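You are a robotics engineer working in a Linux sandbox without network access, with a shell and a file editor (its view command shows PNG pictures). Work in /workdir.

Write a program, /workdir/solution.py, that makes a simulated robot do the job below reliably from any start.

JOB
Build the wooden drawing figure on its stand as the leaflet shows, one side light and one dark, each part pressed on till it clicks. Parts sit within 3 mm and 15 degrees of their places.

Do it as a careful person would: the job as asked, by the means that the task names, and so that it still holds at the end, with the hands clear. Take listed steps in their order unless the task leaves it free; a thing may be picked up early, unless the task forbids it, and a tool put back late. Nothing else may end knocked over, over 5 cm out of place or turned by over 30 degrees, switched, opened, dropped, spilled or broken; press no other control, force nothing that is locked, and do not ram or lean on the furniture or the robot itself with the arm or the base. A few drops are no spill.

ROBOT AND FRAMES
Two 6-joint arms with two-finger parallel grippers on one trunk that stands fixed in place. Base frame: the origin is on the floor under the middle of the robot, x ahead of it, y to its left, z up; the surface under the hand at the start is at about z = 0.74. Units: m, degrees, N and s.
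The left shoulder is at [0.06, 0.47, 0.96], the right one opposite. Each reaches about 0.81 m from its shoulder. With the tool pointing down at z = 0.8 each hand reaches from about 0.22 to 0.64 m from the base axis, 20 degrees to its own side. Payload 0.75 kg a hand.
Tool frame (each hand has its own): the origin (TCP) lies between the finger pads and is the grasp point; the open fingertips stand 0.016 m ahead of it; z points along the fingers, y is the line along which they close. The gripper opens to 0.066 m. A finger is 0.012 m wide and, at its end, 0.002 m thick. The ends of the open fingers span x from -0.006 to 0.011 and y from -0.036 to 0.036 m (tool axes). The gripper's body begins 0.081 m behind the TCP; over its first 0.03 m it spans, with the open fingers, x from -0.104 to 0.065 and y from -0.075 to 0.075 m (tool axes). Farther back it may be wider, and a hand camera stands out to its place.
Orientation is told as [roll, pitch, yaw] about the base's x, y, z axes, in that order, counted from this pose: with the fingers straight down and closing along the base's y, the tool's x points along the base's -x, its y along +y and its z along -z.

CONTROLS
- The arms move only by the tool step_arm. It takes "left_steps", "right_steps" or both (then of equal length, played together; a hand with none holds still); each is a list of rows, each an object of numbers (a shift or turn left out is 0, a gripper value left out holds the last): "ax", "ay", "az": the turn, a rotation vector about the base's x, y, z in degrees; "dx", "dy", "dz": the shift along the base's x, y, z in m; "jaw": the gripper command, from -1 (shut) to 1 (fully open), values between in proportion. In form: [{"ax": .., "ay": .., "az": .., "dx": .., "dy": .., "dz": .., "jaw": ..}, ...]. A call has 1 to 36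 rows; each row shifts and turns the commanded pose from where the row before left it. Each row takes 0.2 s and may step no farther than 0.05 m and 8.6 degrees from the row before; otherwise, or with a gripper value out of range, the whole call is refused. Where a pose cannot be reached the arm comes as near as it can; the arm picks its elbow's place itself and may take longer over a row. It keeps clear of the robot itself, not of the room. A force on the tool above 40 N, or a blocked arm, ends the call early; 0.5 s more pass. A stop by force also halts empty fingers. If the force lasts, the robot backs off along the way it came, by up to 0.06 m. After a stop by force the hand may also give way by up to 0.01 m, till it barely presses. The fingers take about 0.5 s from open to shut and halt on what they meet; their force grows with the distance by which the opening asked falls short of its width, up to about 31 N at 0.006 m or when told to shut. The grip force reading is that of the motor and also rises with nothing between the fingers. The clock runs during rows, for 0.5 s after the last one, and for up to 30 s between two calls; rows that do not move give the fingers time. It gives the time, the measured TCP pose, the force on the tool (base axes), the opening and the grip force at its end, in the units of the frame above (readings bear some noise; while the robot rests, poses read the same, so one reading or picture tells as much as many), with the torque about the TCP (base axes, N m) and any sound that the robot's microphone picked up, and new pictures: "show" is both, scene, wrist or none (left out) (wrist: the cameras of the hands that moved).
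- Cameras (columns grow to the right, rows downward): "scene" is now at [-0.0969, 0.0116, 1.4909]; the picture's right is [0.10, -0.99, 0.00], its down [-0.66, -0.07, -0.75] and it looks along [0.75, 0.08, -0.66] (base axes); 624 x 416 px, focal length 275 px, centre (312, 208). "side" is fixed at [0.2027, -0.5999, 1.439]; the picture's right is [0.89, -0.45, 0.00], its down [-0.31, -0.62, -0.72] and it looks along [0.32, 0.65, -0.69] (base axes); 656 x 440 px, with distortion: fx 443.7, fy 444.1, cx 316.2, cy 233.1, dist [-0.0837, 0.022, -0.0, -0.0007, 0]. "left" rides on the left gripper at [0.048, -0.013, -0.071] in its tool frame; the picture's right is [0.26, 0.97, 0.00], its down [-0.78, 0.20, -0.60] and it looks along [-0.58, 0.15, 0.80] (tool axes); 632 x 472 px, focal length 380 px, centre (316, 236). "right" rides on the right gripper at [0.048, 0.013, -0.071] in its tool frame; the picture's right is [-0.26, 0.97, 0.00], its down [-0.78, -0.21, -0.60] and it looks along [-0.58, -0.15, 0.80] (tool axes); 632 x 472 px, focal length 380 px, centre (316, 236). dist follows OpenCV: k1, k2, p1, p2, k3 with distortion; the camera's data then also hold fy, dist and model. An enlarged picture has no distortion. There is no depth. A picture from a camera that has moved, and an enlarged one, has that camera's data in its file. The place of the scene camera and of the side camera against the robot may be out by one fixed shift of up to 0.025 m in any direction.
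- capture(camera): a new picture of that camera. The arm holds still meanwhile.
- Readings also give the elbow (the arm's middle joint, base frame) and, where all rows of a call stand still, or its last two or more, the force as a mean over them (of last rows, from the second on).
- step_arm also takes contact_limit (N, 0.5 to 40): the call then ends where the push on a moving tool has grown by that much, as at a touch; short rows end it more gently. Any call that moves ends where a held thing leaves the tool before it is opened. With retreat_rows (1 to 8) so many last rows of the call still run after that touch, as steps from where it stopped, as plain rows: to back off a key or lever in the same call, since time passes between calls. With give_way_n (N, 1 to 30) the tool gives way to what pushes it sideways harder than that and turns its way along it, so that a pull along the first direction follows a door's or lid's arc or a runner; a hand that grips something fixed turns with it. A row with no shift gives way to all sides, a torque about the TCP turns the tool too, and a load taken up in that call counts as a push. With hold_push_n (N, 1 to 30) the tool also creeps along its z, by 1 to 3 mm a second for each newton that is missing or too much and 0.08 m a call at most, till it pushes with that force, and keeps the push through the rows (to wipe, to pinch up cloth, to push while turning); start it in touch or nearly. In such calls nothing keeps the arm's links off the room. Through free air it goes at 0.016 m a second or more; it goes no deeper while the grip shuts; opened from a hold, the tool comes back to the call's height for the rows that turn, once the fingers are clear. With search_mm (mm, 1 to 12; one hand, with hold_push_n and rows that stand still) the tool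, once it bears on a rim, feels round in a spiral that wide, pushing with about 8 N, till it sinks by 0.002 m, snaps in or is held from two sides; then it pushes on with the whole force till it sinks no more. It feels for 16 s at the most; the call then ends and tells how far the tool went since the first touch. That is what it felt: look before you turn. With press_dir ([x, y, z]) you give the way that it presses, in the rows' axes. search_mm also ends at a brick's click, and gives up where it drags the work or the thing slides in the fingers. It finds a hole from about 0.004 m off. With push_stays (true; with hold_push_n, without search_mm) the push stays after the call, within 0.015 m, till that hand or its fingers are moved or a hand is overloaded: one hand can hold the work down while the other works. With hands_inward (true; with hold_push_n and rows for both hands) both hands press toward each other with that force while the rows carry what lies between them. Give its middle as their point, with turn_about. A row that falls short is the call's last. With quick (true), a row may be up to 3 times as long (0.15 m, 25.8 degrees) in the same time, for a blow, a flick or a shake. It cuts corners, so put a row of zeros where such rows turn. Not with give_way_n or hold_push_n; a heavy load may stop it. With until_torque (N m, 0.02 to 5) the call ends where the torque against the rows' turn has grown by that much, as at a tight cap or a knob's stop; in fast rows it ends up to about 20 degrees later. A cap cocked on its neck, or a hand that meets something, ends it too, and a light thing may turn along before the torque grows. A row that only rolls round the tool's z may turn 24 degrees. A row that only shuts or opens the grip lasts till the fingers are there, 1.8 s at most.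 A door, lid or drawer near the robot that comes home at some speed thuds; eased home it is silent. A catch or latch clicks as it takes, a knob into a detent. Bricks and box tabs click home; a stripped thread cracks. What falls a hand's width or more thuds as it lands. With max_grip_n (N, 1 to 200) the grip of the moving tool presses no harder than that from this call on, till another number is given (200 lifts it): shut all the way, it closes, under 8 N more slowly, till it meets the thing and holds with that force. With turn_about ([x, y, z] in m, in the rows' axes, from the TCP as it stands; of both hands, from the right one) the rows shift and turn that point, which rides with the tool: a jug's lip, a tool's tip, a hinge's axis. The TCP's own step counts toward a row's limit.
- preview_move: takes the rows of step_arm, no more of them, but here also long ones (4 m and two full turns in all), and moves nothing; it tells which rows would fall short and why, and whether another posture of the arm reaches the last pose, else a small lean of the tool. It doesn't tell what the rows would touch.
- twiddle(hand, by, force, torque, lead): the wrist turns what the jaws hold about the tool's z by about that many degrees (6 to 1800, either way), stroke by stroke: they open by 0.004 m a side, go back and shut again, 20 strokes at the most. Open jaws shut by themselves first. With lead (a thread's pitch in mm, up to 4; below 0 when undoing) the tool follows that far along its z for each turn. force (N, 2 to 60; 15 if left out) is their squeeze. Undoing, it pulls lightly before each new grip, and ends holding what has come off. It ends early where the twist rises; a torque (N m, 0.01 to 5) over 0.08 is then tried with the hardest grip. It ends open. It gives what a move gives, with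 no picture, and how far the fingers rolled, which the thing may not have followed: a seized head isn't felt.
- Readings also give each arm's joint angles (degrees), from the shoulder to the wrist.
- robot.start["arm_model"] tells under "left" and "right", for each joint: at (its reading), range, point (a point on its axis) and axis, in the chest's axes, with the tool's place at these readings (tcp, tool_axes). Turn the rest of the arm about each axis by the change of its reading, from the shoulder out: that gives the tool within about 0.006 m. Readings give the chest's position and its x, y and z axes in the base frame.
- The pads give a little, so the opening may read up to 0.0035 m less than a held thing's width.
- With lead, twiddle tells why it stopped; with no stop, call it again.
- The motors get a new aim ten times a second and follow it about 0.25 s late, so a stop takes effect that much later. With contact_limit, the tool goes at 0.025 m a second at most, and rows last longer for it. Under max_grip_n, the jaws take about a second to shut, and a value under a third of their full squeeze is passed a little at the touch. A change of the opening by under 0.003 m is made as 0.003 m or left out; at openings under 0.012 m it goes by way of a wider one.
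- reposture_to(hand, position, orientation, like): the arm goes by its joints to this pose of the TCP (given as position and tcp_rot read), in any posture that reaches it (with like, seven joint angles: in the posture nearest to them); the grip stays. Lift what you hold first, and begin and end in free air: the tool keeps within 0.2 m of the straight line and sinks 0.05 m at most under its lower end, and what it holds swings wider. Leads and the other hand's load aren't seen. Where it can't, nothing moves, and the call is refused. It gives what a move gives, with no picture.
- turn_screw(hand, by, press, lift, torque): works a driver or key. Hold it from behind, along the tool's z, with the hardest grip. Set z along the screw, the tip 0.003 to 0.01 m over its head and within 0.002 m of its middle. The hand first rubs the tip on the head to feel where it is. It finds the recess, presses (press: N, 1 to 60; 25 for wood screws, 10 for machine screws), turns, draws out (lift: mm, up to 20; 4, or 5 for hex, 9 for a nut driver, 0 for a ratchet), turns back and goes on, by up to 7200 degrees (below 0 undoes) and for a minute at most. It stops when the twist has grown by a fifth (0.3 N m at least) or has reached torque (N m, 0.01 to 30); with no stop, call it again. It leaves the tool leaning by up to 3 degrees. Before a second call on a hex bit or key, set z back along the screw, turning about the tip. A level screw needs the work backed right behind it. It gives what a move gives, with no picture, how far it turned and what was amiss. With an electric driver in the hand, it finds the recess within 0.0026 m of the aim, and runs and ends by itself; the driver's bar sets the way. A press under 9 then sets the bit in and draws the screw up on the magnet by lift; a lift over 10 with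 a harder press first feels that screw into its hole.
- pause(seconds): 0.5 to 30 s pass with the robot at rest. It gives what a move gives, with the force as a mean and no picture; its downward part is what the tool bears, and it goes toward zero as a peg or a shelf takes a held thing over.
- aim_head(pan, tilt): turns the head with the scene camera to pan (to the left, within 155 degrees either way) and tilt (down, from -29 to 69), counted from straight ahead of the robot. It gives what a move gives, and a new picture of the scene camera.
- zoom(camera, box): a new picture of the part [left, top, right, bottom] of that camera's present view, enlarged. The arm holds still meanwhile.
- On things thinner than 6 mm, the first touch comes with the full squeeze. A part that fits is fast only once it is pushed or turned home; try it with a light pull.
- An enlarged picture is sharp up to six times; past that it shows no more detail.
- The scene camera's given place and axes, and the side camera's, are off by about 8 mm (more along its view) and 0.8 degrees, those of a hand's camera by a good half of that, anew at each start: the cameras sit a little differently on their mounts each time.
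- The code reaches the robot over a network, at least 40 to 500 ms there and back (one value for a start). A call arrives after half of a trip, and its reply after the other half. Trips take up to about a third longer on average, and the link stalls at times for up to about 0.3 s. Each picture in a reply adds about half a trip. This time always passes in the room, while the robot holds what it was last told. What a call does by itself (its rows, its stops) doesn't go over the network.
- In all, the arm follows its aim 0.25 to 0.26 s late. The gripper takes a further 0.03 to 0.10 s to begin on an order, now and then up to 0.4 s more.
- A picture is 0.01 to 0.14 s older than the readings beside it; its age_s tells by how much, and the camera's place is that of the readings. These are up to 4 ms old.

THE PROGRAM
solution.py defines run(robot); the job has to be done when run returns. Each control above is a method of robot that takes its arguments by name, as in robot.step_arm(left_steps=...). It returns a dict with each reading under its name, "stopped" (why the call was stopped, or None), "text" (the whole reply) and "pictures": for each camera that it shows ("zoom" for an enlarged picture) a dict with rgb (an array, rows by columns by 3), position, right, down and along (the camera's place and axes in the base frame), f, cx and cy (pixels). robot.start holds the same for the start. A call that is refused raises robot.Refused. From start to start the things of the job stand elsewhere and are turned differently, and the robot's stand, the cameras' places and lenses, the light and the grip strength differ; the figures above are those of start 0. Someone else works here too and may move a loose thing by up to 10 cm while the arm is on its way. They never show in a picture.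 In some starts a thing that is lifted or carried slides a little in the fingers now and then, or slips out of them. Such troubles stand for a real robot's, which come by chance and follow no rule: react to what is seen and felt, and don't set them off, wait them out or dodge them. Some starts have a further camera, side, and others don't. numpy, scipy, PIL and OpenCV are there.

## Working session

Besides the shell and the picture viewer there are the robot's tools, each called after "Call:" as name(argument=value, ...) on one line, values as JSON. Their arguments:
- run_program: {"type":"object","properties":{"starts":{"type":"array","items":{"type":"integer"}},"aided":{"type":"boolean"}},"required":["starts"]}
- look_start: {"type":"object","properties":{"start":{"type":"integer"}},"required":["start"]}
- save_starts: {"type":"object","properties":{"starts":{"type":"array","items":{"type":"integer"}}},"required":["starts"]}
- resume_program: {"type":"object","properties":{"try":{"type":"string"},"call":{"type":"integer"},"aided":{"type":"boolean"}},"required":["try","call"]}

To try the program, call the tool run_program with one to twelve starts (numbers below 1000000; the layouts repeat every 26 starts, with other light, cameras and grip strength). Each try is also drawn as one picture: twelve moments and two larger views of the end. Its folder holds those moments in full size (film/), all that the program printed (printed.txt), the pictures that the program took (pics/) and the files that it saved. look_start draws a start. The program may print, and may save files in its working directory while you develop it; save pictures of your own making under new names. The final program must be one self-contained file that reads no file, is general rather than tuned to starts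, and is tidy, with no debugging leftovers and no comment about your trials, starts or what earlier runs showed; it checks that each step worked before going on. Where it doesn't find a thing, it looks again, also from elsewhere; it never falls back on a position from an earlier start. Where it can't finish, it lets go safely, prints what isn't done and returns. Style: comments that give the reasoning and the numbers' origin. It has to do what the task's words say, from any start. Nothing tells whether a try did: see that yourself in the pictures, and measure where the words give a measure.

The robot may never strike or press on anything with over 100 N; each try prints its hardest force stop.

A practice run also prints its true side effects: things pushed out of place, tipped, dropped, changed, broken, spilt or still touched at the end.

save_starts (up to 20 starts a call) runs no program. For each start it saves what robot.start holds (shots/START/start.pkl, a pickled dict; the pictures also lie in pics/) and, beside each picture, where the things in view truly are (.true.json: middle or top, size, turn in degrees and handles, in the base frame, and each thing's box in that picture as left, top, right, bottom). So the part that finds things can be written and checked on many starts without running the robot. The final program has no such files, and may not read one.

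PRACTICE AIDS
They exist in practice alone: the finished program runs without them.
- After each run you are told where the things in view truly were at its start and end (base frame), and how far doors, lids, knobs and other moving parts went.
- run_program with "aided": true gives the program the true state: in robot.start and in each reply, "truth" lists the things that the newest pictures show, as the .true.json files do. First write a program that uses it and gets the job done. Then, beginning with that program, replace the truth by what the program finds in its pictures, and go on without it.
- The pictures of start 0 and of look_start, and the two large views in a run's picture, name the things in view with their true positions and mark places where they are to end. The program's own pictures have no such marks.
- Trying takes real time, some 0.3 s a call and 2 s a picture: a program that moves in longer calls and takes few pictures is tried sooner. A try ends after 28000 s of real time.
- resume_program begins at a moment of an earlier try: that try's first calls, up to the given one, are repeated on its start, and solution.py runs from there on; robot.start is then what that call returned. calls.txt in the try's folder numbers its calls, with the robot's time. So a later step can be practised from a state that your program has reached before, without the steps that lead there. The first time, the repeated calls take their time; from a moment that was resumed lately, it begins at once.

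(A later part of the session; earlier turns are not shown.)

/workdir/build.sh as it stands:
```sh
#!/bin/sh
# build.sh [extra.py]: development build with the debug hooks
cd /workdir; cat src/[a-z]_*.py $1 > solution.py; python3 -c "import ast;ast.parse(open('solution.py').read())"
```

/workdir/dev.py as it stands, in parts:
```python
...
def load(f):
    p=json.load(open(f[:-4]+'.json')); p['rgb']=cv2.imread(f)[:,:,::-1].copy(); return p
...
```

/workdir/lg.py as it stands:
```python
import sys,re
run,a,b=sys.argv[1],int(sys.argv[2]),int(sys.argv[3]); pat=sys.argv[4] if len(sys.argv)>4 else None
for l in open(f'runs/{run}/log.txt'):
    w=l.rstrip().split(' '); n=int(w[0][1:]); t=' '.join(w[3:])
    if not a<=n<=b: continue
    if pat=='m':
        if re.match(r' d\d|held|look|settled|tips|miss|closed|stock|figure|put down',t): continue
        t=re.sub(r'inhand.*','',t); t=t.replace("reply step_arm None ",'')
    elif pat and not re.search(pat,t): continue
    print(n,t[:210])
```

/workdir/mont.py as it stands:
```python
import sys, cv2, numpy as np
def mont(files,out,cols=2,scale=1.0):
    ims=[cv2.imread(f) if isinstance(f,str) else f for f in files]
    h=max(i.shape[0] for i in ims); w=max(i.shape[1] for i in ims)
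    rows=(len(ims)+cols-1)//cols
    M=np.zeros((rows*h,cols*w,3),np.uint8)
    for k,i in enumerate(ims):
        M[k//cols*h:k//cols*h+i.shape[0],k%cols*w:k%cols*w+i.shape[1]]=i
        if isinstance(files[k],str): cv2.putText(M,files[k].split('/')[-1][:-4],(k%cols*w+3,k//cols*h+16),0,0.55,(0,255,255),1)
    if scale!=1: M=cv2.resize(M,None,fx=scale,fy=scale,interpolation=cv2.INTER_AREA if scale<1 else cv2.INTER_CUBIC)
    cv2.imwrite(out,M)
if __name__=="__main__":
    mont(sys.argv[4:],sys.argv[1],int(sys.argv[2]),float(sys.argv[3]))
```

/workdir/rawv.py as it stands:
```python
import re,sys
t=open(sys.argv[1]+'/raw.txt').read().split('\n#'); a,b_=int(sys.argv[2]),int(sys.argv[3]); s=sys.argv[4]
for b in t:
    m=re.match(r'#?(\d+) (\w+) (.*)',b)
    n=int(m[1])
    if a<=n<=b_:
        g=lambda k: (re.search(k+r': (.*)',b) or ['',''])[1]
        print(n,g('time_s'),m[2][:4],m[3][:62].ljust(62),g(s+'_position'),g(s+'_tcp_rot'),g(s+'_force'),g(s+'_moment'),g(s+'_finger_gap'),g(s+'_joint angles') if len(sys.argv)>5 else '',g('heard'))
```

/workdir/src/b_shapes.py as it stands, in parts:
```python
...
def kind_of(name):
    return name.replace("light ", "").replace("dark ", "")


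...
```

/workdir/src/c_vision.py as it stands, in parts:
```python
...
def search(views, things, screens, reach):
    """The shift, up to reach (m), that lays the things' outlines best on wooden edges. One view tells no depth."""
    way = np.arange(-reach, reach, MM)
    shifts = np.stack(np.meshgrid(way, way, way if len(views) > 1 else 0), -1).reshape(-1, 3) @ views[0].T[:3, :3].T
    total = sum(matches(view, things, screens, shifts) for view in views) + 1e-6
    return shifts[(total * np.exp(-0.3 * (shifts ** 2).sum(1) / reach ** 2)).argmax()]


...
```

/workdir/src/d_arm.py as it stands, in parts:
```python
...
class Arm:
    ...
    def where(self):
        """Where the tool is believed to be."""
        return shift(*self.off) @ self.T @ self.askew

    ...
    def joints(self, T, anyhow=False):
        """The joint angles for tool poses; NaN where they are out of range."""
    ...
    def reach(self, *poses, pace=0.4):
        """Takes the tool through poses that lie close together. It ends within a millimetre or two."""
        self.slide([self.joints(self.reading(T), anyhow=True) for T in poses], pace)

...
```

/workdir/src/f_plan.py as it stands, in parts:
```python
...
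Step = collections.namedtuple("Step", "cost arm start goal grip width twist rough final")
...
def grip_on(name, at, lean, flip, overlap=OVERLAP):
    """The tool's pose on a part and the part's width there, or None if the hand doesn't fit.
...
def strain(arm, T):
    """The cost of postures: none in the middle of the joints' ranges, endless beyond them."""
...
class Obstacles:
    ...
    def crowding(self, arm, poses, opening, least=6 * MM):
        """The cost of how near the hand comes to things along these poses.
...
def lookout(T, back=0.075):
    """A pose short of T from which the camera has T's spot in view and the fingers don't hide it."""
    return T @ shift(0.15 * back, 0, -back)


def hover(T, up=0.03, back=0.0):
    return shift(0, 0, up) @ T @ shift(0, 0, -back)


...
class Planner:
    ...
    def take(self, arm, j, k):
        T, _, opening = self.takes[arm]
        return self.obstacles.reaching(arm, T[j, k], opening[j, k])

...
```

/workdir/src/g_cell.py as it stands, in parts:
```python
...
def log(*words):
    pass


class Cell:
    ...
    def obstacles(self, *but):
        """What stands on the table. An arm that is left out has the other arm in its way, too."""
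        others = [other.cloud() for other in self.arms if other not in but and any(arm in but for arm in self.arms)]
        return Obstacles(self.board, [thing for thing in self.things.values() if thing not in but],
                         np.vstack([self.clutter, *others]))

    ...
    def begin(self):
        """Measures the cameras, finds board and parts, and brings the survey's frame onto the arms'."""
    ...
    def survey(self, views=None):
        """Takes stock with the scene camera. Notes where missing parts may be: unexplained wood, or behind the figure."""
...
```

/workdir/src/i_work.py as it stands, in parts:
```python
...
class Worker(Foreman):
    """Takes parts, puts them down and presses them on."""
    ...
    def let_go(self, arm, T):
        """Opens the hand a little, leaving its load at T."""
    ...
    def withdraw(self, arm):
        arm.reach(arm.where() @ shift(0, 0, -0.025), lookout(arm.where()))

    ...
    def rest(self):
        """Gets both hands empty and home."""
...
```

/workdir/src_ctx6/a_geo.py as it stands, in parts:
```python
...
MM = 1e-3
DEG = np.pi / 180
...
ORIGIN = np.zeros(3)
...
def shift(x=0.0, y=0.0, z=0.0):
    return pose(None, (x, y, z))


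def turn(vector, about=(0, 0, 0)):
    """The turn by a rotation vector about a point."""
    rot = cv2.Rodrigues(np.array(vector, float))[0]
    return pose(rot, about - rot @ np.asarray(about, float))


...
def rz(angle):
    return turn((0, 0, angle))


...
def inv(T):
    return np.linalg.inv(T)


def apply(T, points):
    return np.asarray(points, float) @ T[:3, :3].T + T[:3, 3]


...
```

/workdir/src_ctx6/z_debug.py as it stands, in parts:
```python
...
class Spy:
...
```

```bash
cd /workdir && export OMP_NUM_THREADS=1 && cat > t10.py <<'E'
from dev import *
import re
for f in sorted(glob.glob('runs/03[12]*/log.txt')):
    L=[l.rstrip().split(' ',3) for l in open(f)]; name=None; last=None
    for c,_,_,t in (w for w in L if len(w)==4):
        if t.startswith('STEP'): name=re.match(r'STEP (.*?) (left|right)',t)[1]; step=t; last=None
        m=re.match(r'look \w+ d(\d+)',t)
        if m: last=int(m[1])
        if t.startswith('miss'): miss=t
        if t.startswith('closed') and last:
            _,T,things,screens=pickle.load(open(os.path.dirname(f)+'/d%03d.pkl'%last,'rb'))
            P=dict(things).get(name); H=dict(screens)['hand']
            if P is None: continue
            print(f[5:16],c,name.ljust(15),'up in part',P[2,:3].round(2),'roll %5.1f'%np.degrees(np.arcsin(P[2,0])),'pitch %5.1f'%np.degrees(np.arcsin(P[2,2])),'close axis',(inv(P)@H)[:3,1].round(2),re.search(r'(True|False) (True|False) \[.*?\]',step)[0],t[7:],re.match(r'miss (\[.*?\])',miss)[1]) if kind_of(name) in sys.argv[1:] else 0
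E
python3 t10.py hips chest hand foot stand head
```

```text
031_start16 c27 light foot      up in part [ 1. -0.  0.] roll  90.0 pitch   0.0 close axis [0.   0.82 0.57] False True [6.4 0.4 -7.7] 0.00 42.34 [-3.4 1.4 -0.6]
031_start4/ c39 light foot      up in part [ 1. -0.  0.] roll  90.0 pitch   0.0 close axis [-0.03  1.   -0.01] False False [-4.3 2.5 -8.7] 42.80 43.76 [-2.9 1.8 -0.6]
031_start4/ c61 light foot      up in part [0. 0. 1.] roll   0.0 pitch   nan close axis [-1.  0. -0.] True False [7.6 -0.1 -6.4] 16.20 17.44 [-1.3 1.0 0.5]
031_start4/ c119 dark foot       up in part [ 1. -0. -0.] roll  90.0 pitch  -0.0 close axis [-0. -1. -0.] False False [-0.0 0.0 -10.0] 42.80 42.71 [-2.3 -0.9 -1.5]
031_start4/ c142 dark foot       up in part [ 1. -0.  0.] roll  90.0 pitch   0.0 close axis [-0.    1.   -0.08] False False [0.0 6.9 -7.2] 42.80 43.64 [-0.7 -0.5 -0.0]
031_start4/ c165 dark foot       up in part [ 0. -0.  1.] roll   0.0 pitch   nan close axis [-1. -0. -0.] True False [7.6 0.0 -6.5] 15.80 17.44 [-0.6 -0.3 -0.1]
031_start4/ c252 dark hand       up in part [ 0.22  0.96 -0.16] roll  12.4 pitch  -9.0 close axis [-0.57 -0.02 -0.82] False True [-6.0 -0.2 -8.0] 0.00 31.84 [-0.2 -0.1 0.7]
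031_start4/ c279 hips            up in part [-0.13  0.97 -0.2 ] roll  -7.6 pitch -11.7 close axis [ 1. -0.  0.] False False [-0.8 -0.4 -10.0] 59.80 60.13 [-1.3 -0.6 -0.9]
031_start9/ c28 light foot      up in part [ 1. -0.  0.] roll  90.0 pitch   0.0 close axis [-0.01  1.    0.  ] False False [3.0 1.7 -9.4] 0.00 43.08 [-3.3 -5.8 -9.9]
031_start9/ c58 light foot      up in part [ 1.  0. -0.] roll  90.0 pitch  -0.0 close axis [-0.01 -1.   -0.  ] False False [-0.0 0.0 -10.0] 42.60 42.71 [1.8 0.6 -1.8]
031_start9/ c81 light foot      up in part [ 1.  0. -0.] roll   nan pitch  -0.0 close axis [-0.01 -1.    0.  ] False False [7.7 -0.0 -6.4] 42.80 43.63 [-0.1 -1.6 -0.0]
031_start9/ c104 light foot      up in part [0. 0. 1.] roll   0.0 pitch   nan close axis [-1.   -0.01 -0.  ] True False [7.7 0.1 -6.4] 16.20 17.44 [-0.4 -0.8 -0.0]
031_start9/ c177 dark foot       up in part [ 1. -0.  0.] roll  90.0 pitch   0.0 close axis [-0.  1.  0.] False False [3.5 6.0 -7.2] 42.60 43.64 [0.0 0.3 0.2]
031_start9/ c201 dark foot       up in part [0. 0. 1.] roll   0.0 pitch   nan close axis [-1.    0.03  0.01] True False [7.0 0.0 -7.2] 16.20 17.49 [-1.7 0.1 -0.2]
031_start9/ c252 dark hand       up in part [-0.    0.99 -0.14] roll  -0.0 pitch  -8.0 close axis [-0.57  0.1   0.82] False True [-0.0 0.0 -10.0] 0.00 31.65 [0.3 0.0 -0.6]
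031_start9/ c457 hips            up in part [-0.11  0.98 -0.16] roll  -6.6 pitch  -9.3 close axis [ 1.   -0.03  0.  ] True False [9.9 0.2 -1.7] 60.70 60.37 [-0.7 0.8 0.2]
031_start9/ c512 chest           up in part [-0.18  0.98  0.04] roll -10.6 pitch   2.1 close axis [1.   0.03 0.01] False False [4.1 7.2 -5.6] 43.50 46.70 [1.6 0.4 -1.4]
031_start9/ c536 chest           up in part [0. 0. 1.] roll   0.0 pitch   nan close axis [-0.01 -1.   -0.  ] True False [-0.2 8.8 -4.7] 30.90 30.58 [-0.2 0.6 -0.5]
031_start9/ c592 head            up in part [-0.  0.  1.] roll  -0.0 pitch   nan close axis [ 1.   -0.    0.01] True False [0.1 -8.8 -4.7] 27.50 27.40 [-0.3 1.5 -0.1]
032_start28 c20 chest           up in part [-0.14  0.99  0.08] roll  -8.0 pitch   4.4 close axis [0.99 0.12 0.01] False False [7.0 2.0 0.0] 43.00 46.85 [-1.2 -1.4 -0.2]
032_start28 c118 dark foot       up in part [ 1. -0. -0.] roll  90.0 pitch  -0.0 close axis [0. 1. 0.] False False [0.0 0.0 0.0] 42.70 43.08 [0.4 0.8 1.4]
032_start28 c139 stand           up in part [0.17 0.   0.99] roll   9.7 pitch  80.3 close axis [-0.25  0.97  0.04] True False [-0.7 -9.6 0.0] 4.80 4.02 [-1.6 1.3 -1.2]
032_start28 c165 light foot      up in part [1. 0. 0.] roll   nan pitch   0.0 close axis [ 0.   -1.   -0.01] False False [0.0 0.0 0.0] 42.50 43.08 [1.0 0.4 1.9]
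032_start28 c188 light foot      up in part [1. 0. 0.] roll   nan pitch   0.0 close axis [-0.   -1.   -0.01] False False [0.0 0.0 0.0] 42.70 43.08 [1.5 0.2 2.0]
032_start28 c210 chest           up in part [ 0. -0.  1.] roll   0.0 pitch   nan close axis [ 0. -1. -0.] False False [0.0 0.0 0.0] 31.00 30.15 [1.0 -0.5 0.5]
032_start28 c233 light foot      up in part [1. 0. 0.] roll   nan pitch   0.0 close axis [ 0.01 -1.   -0.01] False False [0.0 0.0 0.0] 42.70 43.08 [1.6 1.6 1.9]
032_start28 c256 light foot      up in part [ 1. -0.  0.] roll   nan pitch   0.0 close axis [0. 1. 0.] False False [0.0 0.0 0.0] 42.50 42.79 [-0.1 -1.0 0.9]
032_start28 c277 light foot      up in part [ 1. -0.  0.] roll   nan pitch   0.0 close axis [0.   1.   0.01] False False [0.0 0.0 0.0] 42.70 42.79 [-1.1 1.3 0.3]
032_start28 c298 light foot      up in part [ 1. -0.  0.] roll   nan pitch   0.0 close axis [ 0.    1.   -0.01] False False [0.0 0.0 0.0] 42.50 42.79 [0.7 -0.8 0.4]
032_start28 c319 chest           up in part [-0. -0.  1.] roll  -0.0 pitch   nan close axis [0.01 1.   0.01] False False [0.0 0.0 0.0] 30.00 30.26 [-0.8 0.2 -1.6]
032_start28 c340 light foot      up in part [1. 0. 0.] roll   nan pitch   0.0 close axis [ 0. -1.  0.] False False [0.0 0.0 0.0] 42.70 43.20 [0.6 0.8 0.4]
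032_start28 c363 light foot      up in part [1. 0. 0.] roll   nan pitch   0.0 close axis [-0.   -1.   -0.01] False False [0.0 0.0 0.0] 42.50 43.08 [-0.4 -0.1 2.2]
032_start28 c386 light foot      up in part [1. 0. 0.] roll   nan pitch   0.0 close axis [ 0.   -1.    0.01] False False [0.0 0.0 0.0] 42.70 43.20 [-0.9 -0.3 1.0]
032_start28 c409 light foot      up in part [1. 0. 0.] roll   nan pitch   0.0 close axis [ 0. -1. -0.] False False [0.0 0.0 0.0] 42.70 43.08 [0.9 -0.1 2.0]
032_start28 c432 light foot      up in part [ 1.  0. -0.] roll   nan pitch  -0.0 close axis [ 0. -1.  0.] False False [0.0 0.0 0.0] 42.70 43.08 [-0.4 -1.1 2.2]
032_start28 c455 light foot      up in part [1. 0. 0.] roll   nan pitch   0.0 close axis [-0.01 -1.   -0.01] False False [0.0 0.0 0.0] 42.70 43.08 [0.1 0.5 2.3]
032_start28 c478 light foot      up in part [ 1. -0.  0.] roll   nan pitch   0.0 close axis [-0. -1.  0.] False False [0.0 0.0 0.0] 42.70 43.08 [0.1 -0.3 2.0]
032_start28 c501 light foot      up in part [1. 0. 0.] roll   nan pitch   0.0 close axis [-0. -1. -0.] False False [0.0 0.0 0.0] 42.70 43.08 [0.5 -0.7 2.3]
032_start28 c524 light foot      up in part [1. 0. 0.] roll   nan pitch   0.0 close axis [-0. -1. -0.] False False [0.0 0.0 0.0] 42.70 43.20 [-0.4 -0.8 0.9]
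032_start28 c547 light foot      up in part [1. 0. 0.] roll   nan pitch   0.0 close axis [-0.   -1.   -0.01] False False [0.0 0.0 0.0] 42.70 43.08 [0.4 0.8 2.0]
032_start28 c570 light foot      up in part [1. 0. 0.] roll   nan pitch   0.0 close axis [-0. -1. -0.] False False [0.0 0.0 0.0] 42.70 43.08 [0.0 0.1 2.4]
032_start28 c593 light foot      up in part [ 1.  0. -0.] roll   nan pitch  -0.0 close axis [-0. -1.  0.] False False [0.0 0.0 0.0] 42.70 43.08 [-0.2 -1.4 2.1]
032_start28 c616 light foot      up in part [1. 0. 0.] roll   nan pitch   0.0 close axis [-0. -1. -0.] False False [0.0 0.0 0.0] 42.50 43.08 [-0.1 0.5 2.4]
032_start28 c637 chest           up in part [-0.  0.  1.] roll  -0.0 pitch   nan close axis [-0.  1.  0.] False False [0.0 0.0 0.0] 30.00 30.15 [0.2 0.1 -2.1]
032_start28 c658 chest           up in part [0. 0. 1.] roll   0.0 pitch   nan close axis [0.01 1.   0.  ] False False [0.0 0.0 0.0] 31.20 30.55 [-0.2 -0.6 -1.1]
032_start28 c682 light foot      up in part [ 1. -0.  0.] roll   nan pitch   0.0 close axis [-0. -1. -0.] False False [0.0 0.0 0.0] 42.70 43.08 [-0.1 -0.3 1.2]
032_start30 c20 light foot      up in part [ 0.99 -0.05  0.11] roll  83.2 pitch   6.1 close axis [0.   1.   0.01] False False [0.0 0.0 0.0] 42.90 43.45 [1.2 -0.9 0.8]
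032_start30 c41 light foot      up in part [0. 0. 1.] roll   0.0 pitch   nan close axis [-1.   -0.02  0.  ] True False [0.0 0.0 0.0] 16.40 17.44 [1.4 -0.3 0.2]
032_start30 c89 dark foot       up in part [ 0.99  0.02 -0.15] roll  81.0 pitch  -8.9 close axis [-0.02 -1.    0.02] False False [0.0 0.0 0.0] 42.80 43.35 [1.5 -2.1 2.9]
032_start30 c113 dark foot       up in part [ 0. -0.  1.] roll   0.0 pitch   nan close axis [ 1.    0.   -0.01] True False [0.0 0.0 0.0] 16.60 17.44 [1.3 -0.2 3.0]
032_start30 c210 dark foot       up in part [ 0. -0.  1.] roll   0.0 pitch   nan close axis [ 1.    0.01 -0.01] True False [0.0 0.0 0.0] 16.80 17.44 [1.7 -0.3 2.8]
032_start30 c303 dark foot       up in part [-0.  0.  1.] roll  -0.0 pitch   nan close axis [-1.   -0.   -0.02] False False [0.0 0.0 0.0] 16.60 17.44 [-0.3 -1.0 2.3]
032_start30 c324 dark foot       up in part [-0. -0.  1.] roll  -0.0 pitch   nan close axis [-1.    0.    0.01] True False [0.0 0.0 0.0] 16.60 17.44 [-0.2 1.4 -0.6]
032_start30 c613 hips            up in part [-0.2   0.96 -0.18] roll -11.3 pitch -10.1 close axis [0.   0.17 0.98] False False [0.0 0.0 0.0] 32.50 33.97 [1.0 0.4 -1.7]
032_start30 c634 hips            up in part [ 0.    0.98 -0.17] roll   0.0 pitch -10.0 close axis [ 1.   -0.01 -0.01] True False [0.0 0.0 0.0] 59.50 60.52 [1.3 0.1 -1.1]
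032_start30 c682 chest           up in part [-0.    1.    0.07] roll  -0.0 pitch   4.0 close axis [1.   0.01 0.  ] False False [0.0 0.0 0.0] 43.10 46.85 [1.7 -0.1 0.7]
032_start30 c703 chest           up in part [-0.  0.  1.] roll  -0.0 pitch   nan close axis [-0.    1.   -0.01] True False [0.0 0.0 0.0] 29.90 30.46 [0.3 -0.1 -0.5]
032_start30 c744 head            up in part [-0.  0.  1.] roll  -0.0 pitch   nan close axis [ 1.   -0.02  0.01] True False [0.0 0.0 0.0] 27.20 27.40 [2.2 -2.8 0.5]
032_start30 c1016 light hand      up in part [-0.14  0.98 -0.12] roll  -8.0 pitch  -6.7 close axis [ 0.99  0.14 -0.01] True False [5.3 -6.6 0.0] 7.90 16.83 [1.8 -0.4 -0.6]
032_start30 c1038 light hand      up in part [ 0.    0.99 -0.14] roll   0.0 pitch  -8.0 close axis [-1.  0.  0.] True False [0.0 0.0 0.0] 16.90 16.89 [1.6 -1.1 0.7]
032_start30 c1107 dark hand       up in part [ 0.18  0.98 -0.11] roll  10.1 pitch  -6.3 close axis [ 0.18 -0.17 -0.97] False True [0.0 0.0 0.0] 36.00 34.98 [1.9 -3.0 1.0]
032_start30 c1147 dark hand       up in part [ 0.13  0.99 -0.1 ] roll   7.4 pitch  -5.6 close axis [ 0.99 -0.14  0.01] True False [-5.5 7.2 0.0] 16.80 16.93 [-1.7 0.4 0.7]
032_start35 c21 light foot      up in part [ 1.  0. -0.] roll   nan pitch  -0.0 close axis [-0.    0.01 -1.  ] False False [0.0 0.0 0.0] 13.60 14.30 [0.4 1.2 0.9]
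032_start35 c44 light foot      up in part [ 1. -0.  0.] roll   nan pitch   0.0 close axis [0.   1.   0.04] False False [0.0 0.0 0.0] 42.40 43.45 [0.7 -0.2 1.2]
032_start35 c65 light foot      up in part [ 0. -0.  1.] roll   0.0 pitch   nan close axis [-1.   -0.01 -0.  ] True False [0.0 0.0 0.0] 16.40 17.44 [0.2 0.2 -0.2]
032_start35 c117 dark foot       up in part [ 1. -0. -0.] roll  90.0 pitch  -0.0 close axis [ 0.    1.   -0.01] False False [0.0 0.0 0.0] 42.60 43.41 [-0.4 0.6 1.0]
032_start35 c138 dark foot       up in part [0. 0. 1.] roll   0.0 pitch   nan close axis [-1.    0.02  0.  ] True False [0.0 0.0 0.0] 16.20 17.49 [-0.3 1.3 0.8]
032_start35 c545 hips            up in part [-0.    0.98 -0.17] roll  -0.0 pitch -10.0 close axis [1.   0.01 0.01] True False [0.0 0.0 0.0] 59.20 60.52 [-0.3 0.6 -0.4]
032_start35 c634 hips            up in part [-0.13  0.98 -0.18] roll  -7.4 pitch -10.1 close axis [1.   0.02 0.01] True False [0.0 0.0 0.0] 61.00 60.52 [0.3 0.7 -0.0]
032_start35 c666 hips            up in part [ 0.17  0.97 -0.15] roll   9.5 pitch  -8.6 close axis [-0.99  0.15 -0.02] True False [-9.0 -1.0 0.0] 57.50 60.37 [1.6 -0.0 -1.4]
032_start37 c22 chest           up in part [-0.18  0.98  0.07] roll -10.2 pitch   4.2 close axis [ 0.96  0.18 -0.19] False False [10.2 -1.1 12.0] 21.00 47.09 [-0.5 -0.1 -1.9]
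032_start37 c43 chest           up in part [ 0.01  0.96 -0.28] roll   0.6 pitch -16.5 close axis [ 0.98 -0.06 -0.2 ] False False [0.3 -21.4 11.9] 39.00 46.38 [-1.0 -0.3 -0.8]
032_start37 c64 chest           up in part [ 0.02  0.99 -0.12] roll   1.4 pitch  -6.6 close axis [ 0.98 -0.04 -0.21] False False [0.2 -11.5 12.0] 41.50 46.38 [-0.8 -0.5 0.4]
032_start37 c92 hips            up in part [-0.27  0.89 -0.37] roll -15.7 pitch -21.8 close axis [ 0.96  0.27 -0.08] False False [-4.6 -21.6 0.0] 54.80 59.96 [-0.0 0.7 -1.1]
032_start37 c113 hips            up in part [-0.29  0.86 -0.43] roll -17.0 pitch -25.2 close axis [ 0.95  0.3  -0.12] False False [-4.4 -24.3 0.0] 55.00 59.96 [-0.6 0.8 -1.5]
032_start37 c138 dark foot       up in part [ 1. -0.  0.] roll  90.0 pitch   0.0 close axis [-0.    1.   -0.01] False False [0.0 0.0 0.0] 42.50 42.88 [1.8 -0.9 2.0]
032_start37 c159 stand           up in part [-0. -0.  1.] roll  -0.0 pitch  90.0 close axis [ 1.   -0.02  0.01] True False [0.0 0.0 0.0] 4.70 4.33 [-1.9 0.2 -1.1]/workdir/t10.py:14: RuntimeWarning: invalid value encountered in arcsin
  print(f[5:16],c,name.ljust(15),'up in part',P[2,:3].round(2),'roll %5.1f'%np.degrees(np.arcsin(P[2,0])),'pitch %5.1f'%np.degrees(np.arcsin(P[2,2])),'close axis',(inv(P)@H)[:3,1].round(2),re.search(r'(True|False) (True|False) \[.*?\]',step)[0],t[7:],re.match(r'miss (\[.*?\])',miss)[1]) if kind_of(name) in sys.argv[1:] else 0
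```

```bash
cd /workdir && export OMP_NUM_THREADS=1 && python3 lg.py 032_start28 128 160 | cut -c1-200; python3 rawv.py runs/032_start28 137 152 right j | cut -c1-230;  python3 - <<'E'
from dev import *
for run,ns in (('032_start28',range(30,50)),('032_start37',range(40,75))):
  for n in ns:
    try: c,T,things,screens=pickle.load(open(f'runs/{run}/d{n:03d}.pkl','rb'))
    except: continue
    P=dict(things).get('stand'); S=dict(screens)
    if P is None: P=S.get('stand')
    if P is not None: print(run,n,c,(P[:3,3]*1000).round(0),'yaw',np.degrees(np.arctan2(P[1,0],P[0,0])).round(1),'up',P[:3,2].round(2))
E
```

```text
129 look right d039 dafo:0.83 [3.5 0.3 1.9] [1.8 -1.1 2.9]
129 STEP stand right 0.99 True False [-0.7 -9.6 0.0] [-1.8 6.7 -7.2] [-1.9 6.9 6.9]
131 look right d040 hi:0.95 liupar:0.79 st:0.66 bo:0.87 [2.7 -2.0 0.2] [1.8 -0.4 4.1]
134 look right d041 hi:0.94 st:0.62 [2.7 -1.6 -0.2] [1.8 -0.3 4.1]
136 look right d042 hi:0.95 st:0.58 [2.9 -1.9 -0.5] [1.9 -0.2 4.2]
137 miss [-1.6 1.3 -1.2] [0.1 0.3 0.1] tips 135.71 [-0.2 1.1 -2.8 1.9 2.1 -0.7]
139 closed 4.80 4.02
141 held d043 st:0.77 [1.1 0.7 2.0] [-1.9 6.6 -1.7] 4.60 1
144 look right d044 daupar:0.92 bo:0.83 [2.4 0.2 6.0] [-3.2 2.3 2.0]
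146 look right d045 daupar:0.89 bo:0.81 [2.7 0.4 5.3] [-3.4 2.2 2.0]
147 put down 1 [-0.1 0.9 6.7] [-7.1 -7.3 -2.1]
152 look right d046 daupar:0.84 dash:0.86 st:0.66 bo:0.78 [2.4 2.6 6.8] [-2.9 1.8 1.8]
152 STEP light foot left 20.21 False False [0.0 0.0 0.0] [0.0 -3.4 -9.4] [-0.0 -9.4 3.4]
155 look left d047 lith:0.81 lifo:0.93 lish:0.90 bo:0.90 [6.0 0.6 -0.2] [-1.6 0.3 -0.1]
158 look left d048 lifo:0.89 lish:0.74 bo:0.87 [5.9 -0.2 -0.3] [-1.5 0.5 -0.1]
160 look left d049 lifo:0.87 bo:0.76 [5.8 0.3 1.8] [-1.7 0.9 -0.1]
137 272.2 step {'right_steps': ('3 rows', [0.0048, 0.0017, -0.0096], None)}   [0.6324, -0.0998, 0.8899] [6.3, 44.1, -162.2] [-14.3, -11.3, 1.7] [-0.04, 0.11, -0.13] 0.0166 [38.8, 49.6, 0.0, 55.3, -33.3, 39.7, -137.3] 
138 274.8 step {'right_steps': ('3 rows', [0, 0, 0], None), 'max_grip_n': 5}  [0.6345, -0.1007, 0.8902] [6.4, 44.1, -162.3] [-5.8, -4.6, 1.4] [-0.05, 0.08, -0.07] 0.0053 [38.6, 49.8, 0.0, 54.7, -33.1, 40.0, -137.6] 
139 276.0 step {'right_steps': ('2 rows', [0, 0, 0], None), 'max_grip_n': 200 [0.6346, -0.0999, 0.8905] [6.0, 44.3, -162.6] [-5.4, -4.4, 1.0] [0.12, 0.11, 0.04] 0.0048 [38.6, 49.9, 0.0, 54.7, -33.1, 39.8, -137.4] 
140 278.4 step {'right_steps': ('8 rows', [-0.0007, 0.0036, 0.0921], None)}   [0.6351, -0.1007, 0.9426] [6.0, 44.8, -162.7] [1.3, 0.5, -12.9] [0.08, -0.16, -0.02] 0.0046 [38.6, 46.8, 0.0, 50.5, -29.6, 45.6, -142.4] 
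141  capt {'camera': 'right'}                                                  
142 287.1 step {'right_steps': ('36 rows', [-0.1727, 0.0847, 0.003], None)}   [0.47, -0.0178, 0.9588] [30.9, 17.6, -21.3] [16.3, 12.2, -6.4] [-0.41, -0.08, 0.05] 0.0048 [38.7, 40.8, 0.0, 54.3, 31.5, 67.4, 57.0] 
143 290.2 step {'right_steps': ('12 rows', [-0.0362, 0.0208, -0.0469], None)} [0.4321, 0.0028, 0.9391] [0.5, 46.5, -72.2] [2.2, 1.4, -0.1] [-0.32, 0.03, 0.02] 0.0046 [38.9, 40.8, 0.0, 63.0, 48.2, 64.8, 94.1] 
144  capt {'camera': 'right'}                                                  
145 292.7 step {'right_steps': ('4 rows', [0.0004, 0.0018, -0.0282], None)}   [0.4298, 0.0022, 0.904] [-2.1, 45.5, -72.2] [-12.2, -10.3, -3.8] [-0.17, -0.03, -0.06] 0.0046 [38.9, 44.6, 0.0, 62.4, 48.3, 65.3, 92.0] 
146  capt {'camera': 'right'}                                                  
147 294.6 step {'right_steps': ('3 rows', [0.0015, -0.0035, -0.0168], None)}  [0.4288, 0.0026, 0.8936] [-3.6, 45.4, -73.4] [-7.1, -7.3, -2.1] [-0.18, -0.21, -0.03] 0.0048 [38.9, 45.7, 0.0, 62.4, 48.6, 65.2, 92.0] 
148 296.0 step {'right_steps': ('3 rows', [-0.0015, -0.0035, -0.0162], None)} [0.4259, 0.0058, 0.8928] [-3.9, 45.8, -73.2] [-11.6, -9.6, 6.5] [0.05, -0.33, 0.08] 0.0048 [39.2, 46.0, 0.0, 62.3, 49.2, 65.3, 91.7] 
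149 297.5 step {'right_steps': ('1 rows', [0, 0, 0], -0.5818181818181818)}    [0.4249, 0.0039, 0.884] [-4.8, 44.9, -73.8] [-8.4, -6.6, 2.1] [0.03, -0.07, 0.01] 0.0139 [39.3, 46.7, 0.0, 62.2, 48.4, 65.4, 92.1] 
150 298.5 step {'right_steps': ('1 rows', [-0.0036, 0.0039, 0.0091], None)}   [0.4239, 0.0041, 0.8848] [-5.2, 45.2, -73.9] [-7.4, -5.4, -0.9] [-0.1, -0.09, -0.11] 0.0139 [39.3, 46.7, 0.0, 62.2, 48.9, 65.6, 92.0] 
151 300.9 step {'right_steps': ('8 rows', [0.017, -0.0474, 0.0697], None)}    [0.4398, -0.0393, 0.9475] [-4.6, 45.9, -73.2] [5.4, 4.5, -3.8] [0.15, -0.11, -0.02] 0.0137 [34.4, 39.4, 0.0, 63.7, 47.7, 72.9, 92.5] 
152  capt {'camera': 'right'}                                                  
032_start28 33 108 [622. -98. 748.] yaw 176.7 up [ 0.15 -0.    0.99]
032_start28 34 111 [621. -98. 749.] yaw 174.6 up [ 0.16 -0.01  0.99]
032_start28 35 113 [621. -98. 749.] yaw 174.2 up [ 0.17 -0.01  0.99]
032_start28 40 131 [ 620. -101.  749.] yaw 176.3 up [ 0.17 -0.    0.99]
032_start28 41 134 [ 620. -101.  749.] yaw 176.6 up [ 0.17 -0.    0.99]
032_start28 42 136 [ 620. -101.  749.] yaw 176.7 up [ 0.17 -0.01  0.99]
032_start28 43 141 [ 640. -106.  799.] yaw 176.1 up [0.04 0.03 1.  ]
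032_start28 44 144 [438.  17. 802.] yaw -91.5 up [-0.03 -0.04  1.  ]
032_start28 45 146 [432.  13. 766.] yaw -89.8 up [-0.01 -0.01  1.  ]
032_start28 46 152 [424.  15. 749.] yaw -89.3 up [-0.  0.  1.]
```

```bash
cd /workdir && python3 mont.py v/a.png 3 0.8 runs/032_start28/d{040,042,043,044,045,046}.jpg; python3 lg.py 032_start37 150 185 | cut -c1-200;  python3 rawv.py runs/032_start37 157 185 right j | cut -c1-230 | grep -v capt; cat runs/032_start37/printed.txt
```

```text
151 look left d031 lish:0.89 lifa:0.81 st:0.67 bo:0.91 [3.1 -8.9 -1.1] [-1.6 -1.9 -2.0]
154 look left d032 lish:0.85 st:0.58 bo:0.82 [3.3 -7.8 -0.7] [-2.0 -1.5 -2.2]
156 look left d033 lish:0.87 st:0.56 bo:0.83 [3.8 -7.0 -0.7] [-2.2 -1.1 -2.1]
157 miss [-1.9 0.2 -1.1] [-0.3 0.1 -0.3] tips 137.28 [0.4 -0.6 1.1 0.2 -1.1 0.1]
159 closed 4.70 4.33
161 held d034 st:0.82 [2.5 0.3 -0.4] [-0.4 0.9 0.4] 4.30 1
164 look left d035 dash:0.88 dath:0.74 dafa:0.76 daha:0.89 liupar:0.89 ch:0.85 bo:0.78 [4.4 -3.5 -0.2] [0.6 1.1 -1.7]
166 look left d036 dash:0.90 dath:0.72 dafa:0.86 daha:0.84 liupar:0.88 [4.1 -3.1 0.9] [0.7 1.1 -1.6]
167 put down 1 [2.8 -1.7 11.2] [-6.6 13.0 0.1]
172 look left d037 dash:0.91 dath:0.90 dafa:0.86 daha:0.90 liupar:0.82 ch:0.75 st:0.49 bo:0.87 [2.6 -0.7 -2.9] [0.0 1.4 -2.2]
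172 stock doubtful ['stand'] stand:1.49 MISSING []
172 STEP stand left 0.11 False False [0.0 0.0 0.0] [-1.6 -5.8 -8.0] [2.1 7.7 -6.0]
174 look left d038 dash:0.91 dath:0.86 dafa:0.54 daha:0.63 daupar:0.80 ch:0.74 [-4.7 -2.9 4.3] [-1.0 2.2 -1.1]
177 look left d039 dash:0.87 dath:0.86 dafa:0.45 daha:0.60 daupar:0.83 ch:0.77 [-5.1 -3.6 4.3] [-1.0 2.5 -1.0]
179 look left d040 dash:0.89 dath:0.82 dafa:0.47 daha:0.60 daupar:0.81 ch:0.76 [-5.2 -3.7 5.1] [-1.2 2.8 -0.9]
180 miss [0.7 -0.4 0.6] [-0.1 -0.0 -0.1] tips 130.13 [-0.6 -1.0 1.1 0.8 -0.1 -0.9]
182 closed 5.00 4.12
183 reply step_arm stopped in row 6 (left hand): the held thing left the tool; the commanded pose is now the measured one ['stopped in row 6 (left hand): the held thing left the tool; the commanded po
183 SETBACK the left arm was stopped (stopped in row 6 (left hand): the held thing left the tool; the commanded pose is now the measured one)
157 296.7 step {'left_steps': ('3 rows', [-0.0017, -0.0035, -0.0116], None)}  [0.2846, -0.5163, 1.0587] [-2.7, 2.7, -1.6] [0.3, -0.1, 0.0] [-0.04, 0.02, -0.04] 0.0335 [-9.0, -23.0, 0.0, 113.3, -3.1, 92.1, -7.6] 
158 299.2 step {'left_steps': ('3 rows', [0, 0, 0], None), 'max_grip_n': 5}   [0.2846, -0.5163, 1.0587] [-2.7, 2.7, -1.6] [0.4, -0.2, -0.7] [0.02, 0.01, 0.02] 0.0335 [-9.0, -23.0, 0.0, 113.3, -3.1, 92.1, -7.6] 
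159 300.2 step {'left_steps': ('2 rows', [0, 0, 0], None), 'max_grip_n': 200} [0.2846, -0.5163, 1.0587] [-2.7, 2.7, -1.6] [-0.2, -0.9, 0.0] [-0.02, 0.01, 0.09] 0.0335 [-9.0, -23.0, 0.0, 113.3, -3.1, 92.1, -7.6] 
160 302.4 step {'left_steps': ('7 rows', [0.0048, -0.0034, 0.069], None)}     [0.2846, -0.5163, 1.0587] [-2.7, 2.7, -1.6] [-0.1, 0.3, -0.1] [0.04, -0.01, 0.01] 0.0335 [-9.0, -23.0, 0.0, 113.3, -3.1, 92.1, -7.6] 
162 310.7 step {'left_steps': ('36 rows', [0.0838, -0.1505, -0.0029], None)}  [0.2846, -0.5163, 1.0587] [-2.7, 2.7, -1.6] [0.3, -0.1, -0.2] [-0.01, -0.01, 0.03] 0.0335 [-9.0, -23.0, 0.0, 113.3, -3.1, 92.1, -7.6] 
163 312.5 step {'left_steps': ('6 rows', [0.0011, -0.0326, -0.0049], None)}   [0.2846, -0.5163, 1.0587] [-2.7, 2.7, -1.6] [-0.3, 0.2, -0.2] [0.01, -0.02, 0.04] 0.0335 [-9.0, -23.0, 0.0, 113.3, -3.1, 92.1, -7.6] 
165 315.2 step {'left_steps': ('5 rows', [0.001, 0.0062, -0.0178], None)}     [0.2846, -0.5163, 1.0587] [-2.7, 2.7, -1.6] [0.7, 0.5, -0.3] [-0.02, -0.02, 0.03] 0.0335 [-9.0, -23.0, 0.0, 113.3, -3.1, 92.1, -7.6] 
167 316.9 step {'left_steps': ('4 rows', [-0.0025, -0.0043, -0.0264], None)}  [0.2846, -0.5163, 1.0587] [-2.7, 2.7, -1.6] [-0.4, -0.6, 0.6] [0.03, -0.01, 0.02] 0.0335 [-9.0, -23.0, 0.0, 113.3, -3.1, 92.1, -7.6] 
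168 318.1 step {'left_steps': ('3 rows', [-0.0024, 0.0037, -0.0183], None)}   [0.2846, -0.5163, 1.0587] [-2.7, 2.7, -1.6] [-0.5, 0.2, -0.4] [0.02, 0.0, 0.0] 0.0335 [-9.0, -23.0, 0.0, 113.3, -3.1, 92.1, -7.6] 
169 319.1 step {'left_steps': ('1 rows', [0, 0, 0], -0.5848484848484848)}     [0.2846, -0.5163, 1.0587] [-2.7, 2.7, -1.6] [0.2, -0.1, 0.3] [0.02, -0.02, 0.03] 0.0335 [-9.0, -23.0, 0.0, 113.3, -3.1, 92.1, -7.6] 
170 320.1 step {'left_steps': ('1 rows', [0.0037, -0.0006, 0.0081], None)}    [0.2846, -0.5163, 1.0587] [-2.7, 2.7, -1.6] [0.5, -0.3, -0.4] [0.04, -0.04, 0.02] 0.0335 [-9.0, -23.0, 0.0, 113.3, -3.1, 92.1, -7.6] 
171 322.3 step {'left_steps': ('8 rows', [-0.0298, -0.0034, 0.0818], None)}   [0.2846, -0.5163, 1.0587] [-2.7, 2.7, -1.6] [-0.1, 0.2, -0.5] [-0.01, 0.02, 0.01] 0.0335 [-9.0, -23.0, 0.0, 113.3, -3.1, 92.1, -7.6] 
173 335.3 step {'left_steps': ('20 rows', [0.0417, 0.0624, -0.0123], None)}   [0.2846, -0.5163, 1.0587] [-2.7, 2.7, -1.6] [0.8, -0.5, -0.5] [-0.02, 0.01, -0.02] 0.0335 [-9.0, -23.0, 0.0, 113.3, -3.1, 92.1, -7.6] 
175 337.6 step {'left_steps': ('1 rows', [0, 0, 0], -0.48120662811705084)}    [0.2846, -0.5163, 1.0587] [-2.7, 2.7, -1.6] [0.3, 0.6, 0.2] [0.0, 0.0, 0.01] 0.0335 [-9.0, -23.0, 0.0, 113.3, -3.1, 92.1, -7.6] 
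176 339.1 step {'left_steps': ('5 rows', [0.0138, -0.0434, -0.0436], None)}   [0.2846, -0.5163, 1.0587] [-2.7, 2.7, -1.6] [0.5, 0.4, -0.3] [-0.01, -0.01, 0.02] 0.0335 [-9.0, -23.0, 0.0, 113.3, -3.1, 92.1, -7.5] 
178 340.7 step {'left_steps': ('3 rows', [0.0043, -0.0133, -0.0128], None)}   [0.2846, -0.5163, 1.0587] [-2.7, 2.7, -1.6] [-0.4, -0.5, 0.4] [0.0, 0.01, -0.01] 0.0335 [-9.0, -23.0, 0.0, 113.3, -3.1, 92.1, -7.5] 
180 342.3 step {'left_steps': ('3 rows', [0.0061, 0.0009, -0.0121], None)}    [0.2845, -0.5163, 1.0587] [-2.7, 2.7, -1.6] [0.1, -0.3, 0.3] [-0.02, 0.02, 0.02] 0.0335 [-9.0, -23.0, 0.0, 113.3, -3.1, 92.1, -7.5] 
181 344.1 step {'left_steps': ('3 rows', [0, 0, 0], None), 'max_grip_n': 5}   [0.2846, -0.5163, 1.0587] [-2.7, 2.7, -1.6] [0.6, -0.3, 0.3] [-0.01, 0.02, 0.01] 0.0335 [-9.0, -23.0, 0.0, 113.3, -3.1, 92.1, -7.5] 
182 345.1 step {'left_steps': ('2 rows', [0, 0, 0], None), 'max_grip_n': 200} [0.2846, -0.5163, 1.0587] [-2.7, 2.7, -1.6] [0.6, 0.0, 0.1] [0.0, 0.0, 0.0] 0.0335 [-9.0, -23.0, 0.0, 113.3, -3.1, 92.1, -7.5] 
183 347.2 step {'left_steps': ('8 rows', [-0.0023, -0.0048, 0.0858], None)}   [0.2846, -0.5163, 1.0587] [-2.7, 2.7, -1.6] [0.0, -0.7, 0.3] [0.04, 0.01, 0.03] 0.0335 [-9.0, -23.0, 0.0, 113.3, -3.1, 92.1, -7.5] 
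Setback at the stand: the fingers closed to 21 mm on the chest, not to 47.
  at call 22
Setback at the stand: the fingers closed to 39 mm on the chest, not to 46.
  at call 43
Setback at the stand: the fingers closed to 55 mm on the hips, not to 60.
  at call 92
Setback at the stand: the left arm was stopped (stopped in row 6 (left hand): the held thing left the tool; the commanded pose is now the measured one).
  at call 116
Setback at the stand: the left arm was stopped (stopped in row 6 (left hand): the held thing left the tool; the commanded pose is now the measured one).
  at call 183
183 calls 608 s
```

View /workdir/v/a.png

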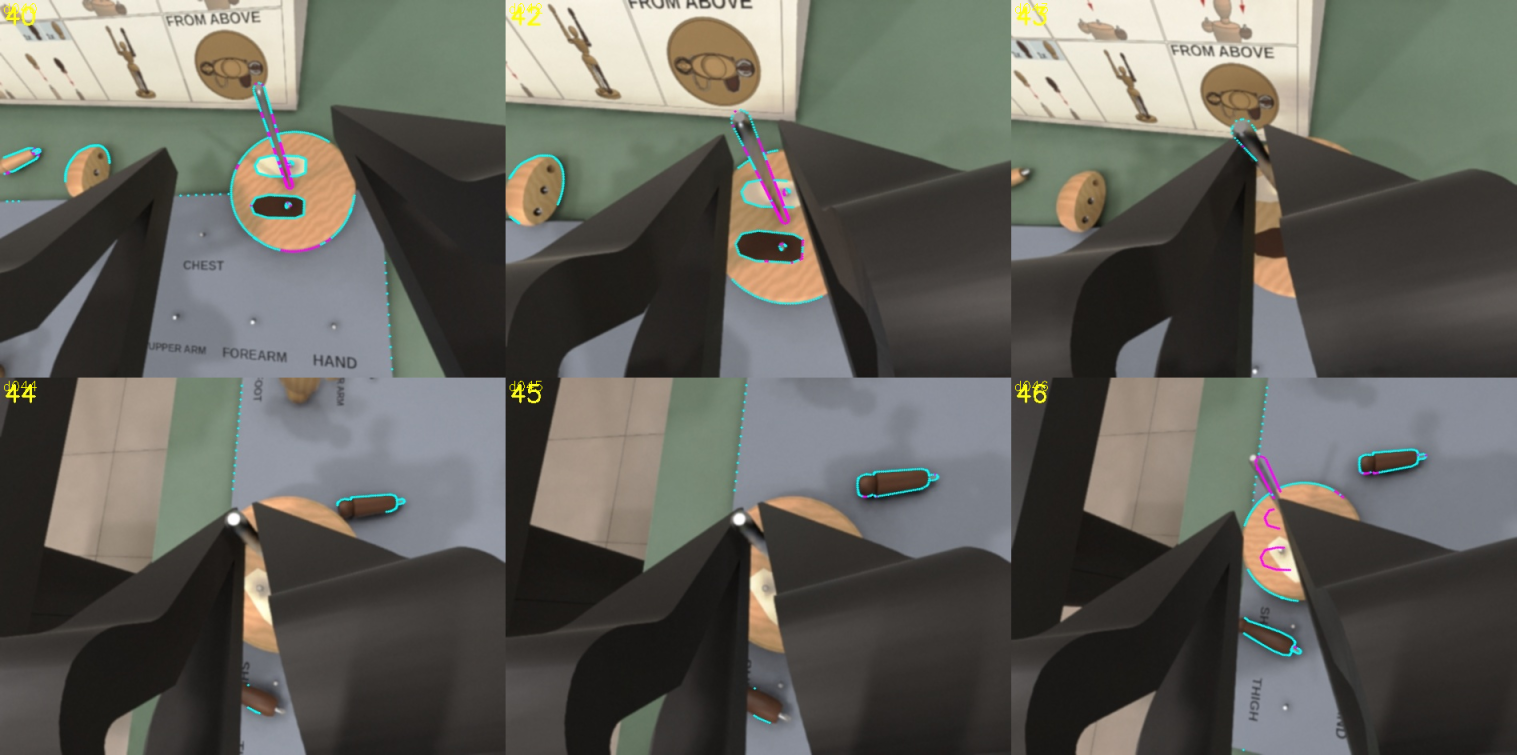

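```bash
cd /workdir && cp -r src src_ctx7 && cat > e11.py <<'E'
def run(robot):
    import traceback
    spy = Spy(robot); c = Worker(spy)
    def truth(tag, arm):
        c.link("capture", camera="scene"); t = _TRUTH['stand']; T = arm.where()
        print(tag.ljust(8), 'stand', {k: v for k, v in t.items() if k in ('middle', 'top', 'turn', 'turn_deg', 'tilt')} or t, 'hand z %.4f' % T[2, 3], 'hand yaw %.1f' % np.degrees(np.arctan2(T[1, 1], T[0, 1])), 'gap %.1f' % (arm.opening / MM))
    try:
        c.begin()
        for z, lean, overlap in ((140, 60, 9), (145, 90, 9), (100, 40, 9), (100, 40, 18), (55, 28, 9)):
            st = c.things['stand']; best = None; ob = c.obstacles(st)
            for arm in c.arms:
                for b in range(0, 360, 15):
                    for flip in (0, 1):
                        g = grip_on('stand', shift(0, 0, z * MM) @ rz(b * DEG), lean, flip, overlap * MM)
                        if not g: continue
                        T = np.array([turn((0, 0, a * DEG), st.T[:3, 3]) @ st.T @ g[0] for a in (0, 25, 50)])
                        cost = strain(arm, T).sum() + strain(arm, lookout(T)).sum()
                        if np.ptp(arm.joints(T, anyhow=True), axis=0).max() > 2: continue
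                        if np.isfinite(cost) and (best is None or cost < best[0]) and np.isfinite(ob.crowding(arm, T, 0.02)): best = cost, arm, g
            print('VARIANT', z, lean, overlap, best and best[0])
            if not best: continue
            _, arm, g = best
            try:
                if not c.take('stand', Step(0, arm, st.T, st.T, g[0], g[1], np.eye(4), False, False)): print('no take'); c.survey(); continue
                truth('lifted', arm); c.link('pause', seconds=8); truth('8 s', arm)
                T = arm.where(); at = apply(T @ arm.grip, ORIGIN)
                arm.reach(*[turn((0, 0, a * DEG), at) @ T for a in (25, 50)], pace=1); truth('fast', arm)
                c.link('pause', seconds=2); truth('2 s', arm)
                arm.reach(*[turn((0, 0, a * DEG), at) @ T for a in (25, 0)], pace=0.3); truth('slow', arm)
                arm.reach(hover(arm.source, 0.012)); arm.weight = 0; arm.reach(arm.source); truth('down', arm)
                th = c.let_go(arm, st.T); c.withdraw(arm); truth('free', arm)
            except Setback as s:
                print('setback', s); c.rest()
            c.survey()
    except Exception: print(traceback.format_exc()[-700:])
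E
./build.sh e11.py; cat shots/1/*scene.true.json 2>/dev/null | head -c 600; ls shots/1 shots/1/pics
```

```text
shots/1:
pics
start.pkl

shots/1/pics:
000_left.json
000_left.png
000_left.true.json
000_right.json
000_right.png
000_right.true.json
000_scene.json
000_scene.png
000_scene.true.json
000_side.json
000_side.png
000_side.true.json
```

```bash
cd /workdir && python3 -c "
import json
d=json.load(open('shots/1/pics/000_scene.true.json'))
d=d if isinstance(d,list) else d.get('things',d)
for t in d[:30]:
    if t['name'] in ('stand','hips'): print(t)
print([t['name'] for t in d])"
```

```text
{'name': 'hips', 'centre': [0.416, 0.152, 0.764], 'size': [0.062, 0.033, 0.041], 'yaw': 145.0, 'tilt': 100, 'foot_top_z': [0.74, 0.788], 'box': [310, 171, 327, 186]}
['weighted figure stand', 'light foot', 'light shin', 'light thigh', 'dark foot', 'dark shin', 'dark thigh', 'hips', 'chest', 'head', 'light upper arm', 'light forearm', 'light hand', 'dark upper arm', 'dark forearm', 'dark hand']
```

```bash
cd /workdir && sed -i "s/_TRUTH\['stand'\]/_TRUTH['weighted figure stand']/; s/('middle', 'top', 'turn', 'turn_deg', 'tilt')/('centre', 'yaw', 'tilt')/" e11.py && ./build.sh e11.py
```

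```text
(no output)
```

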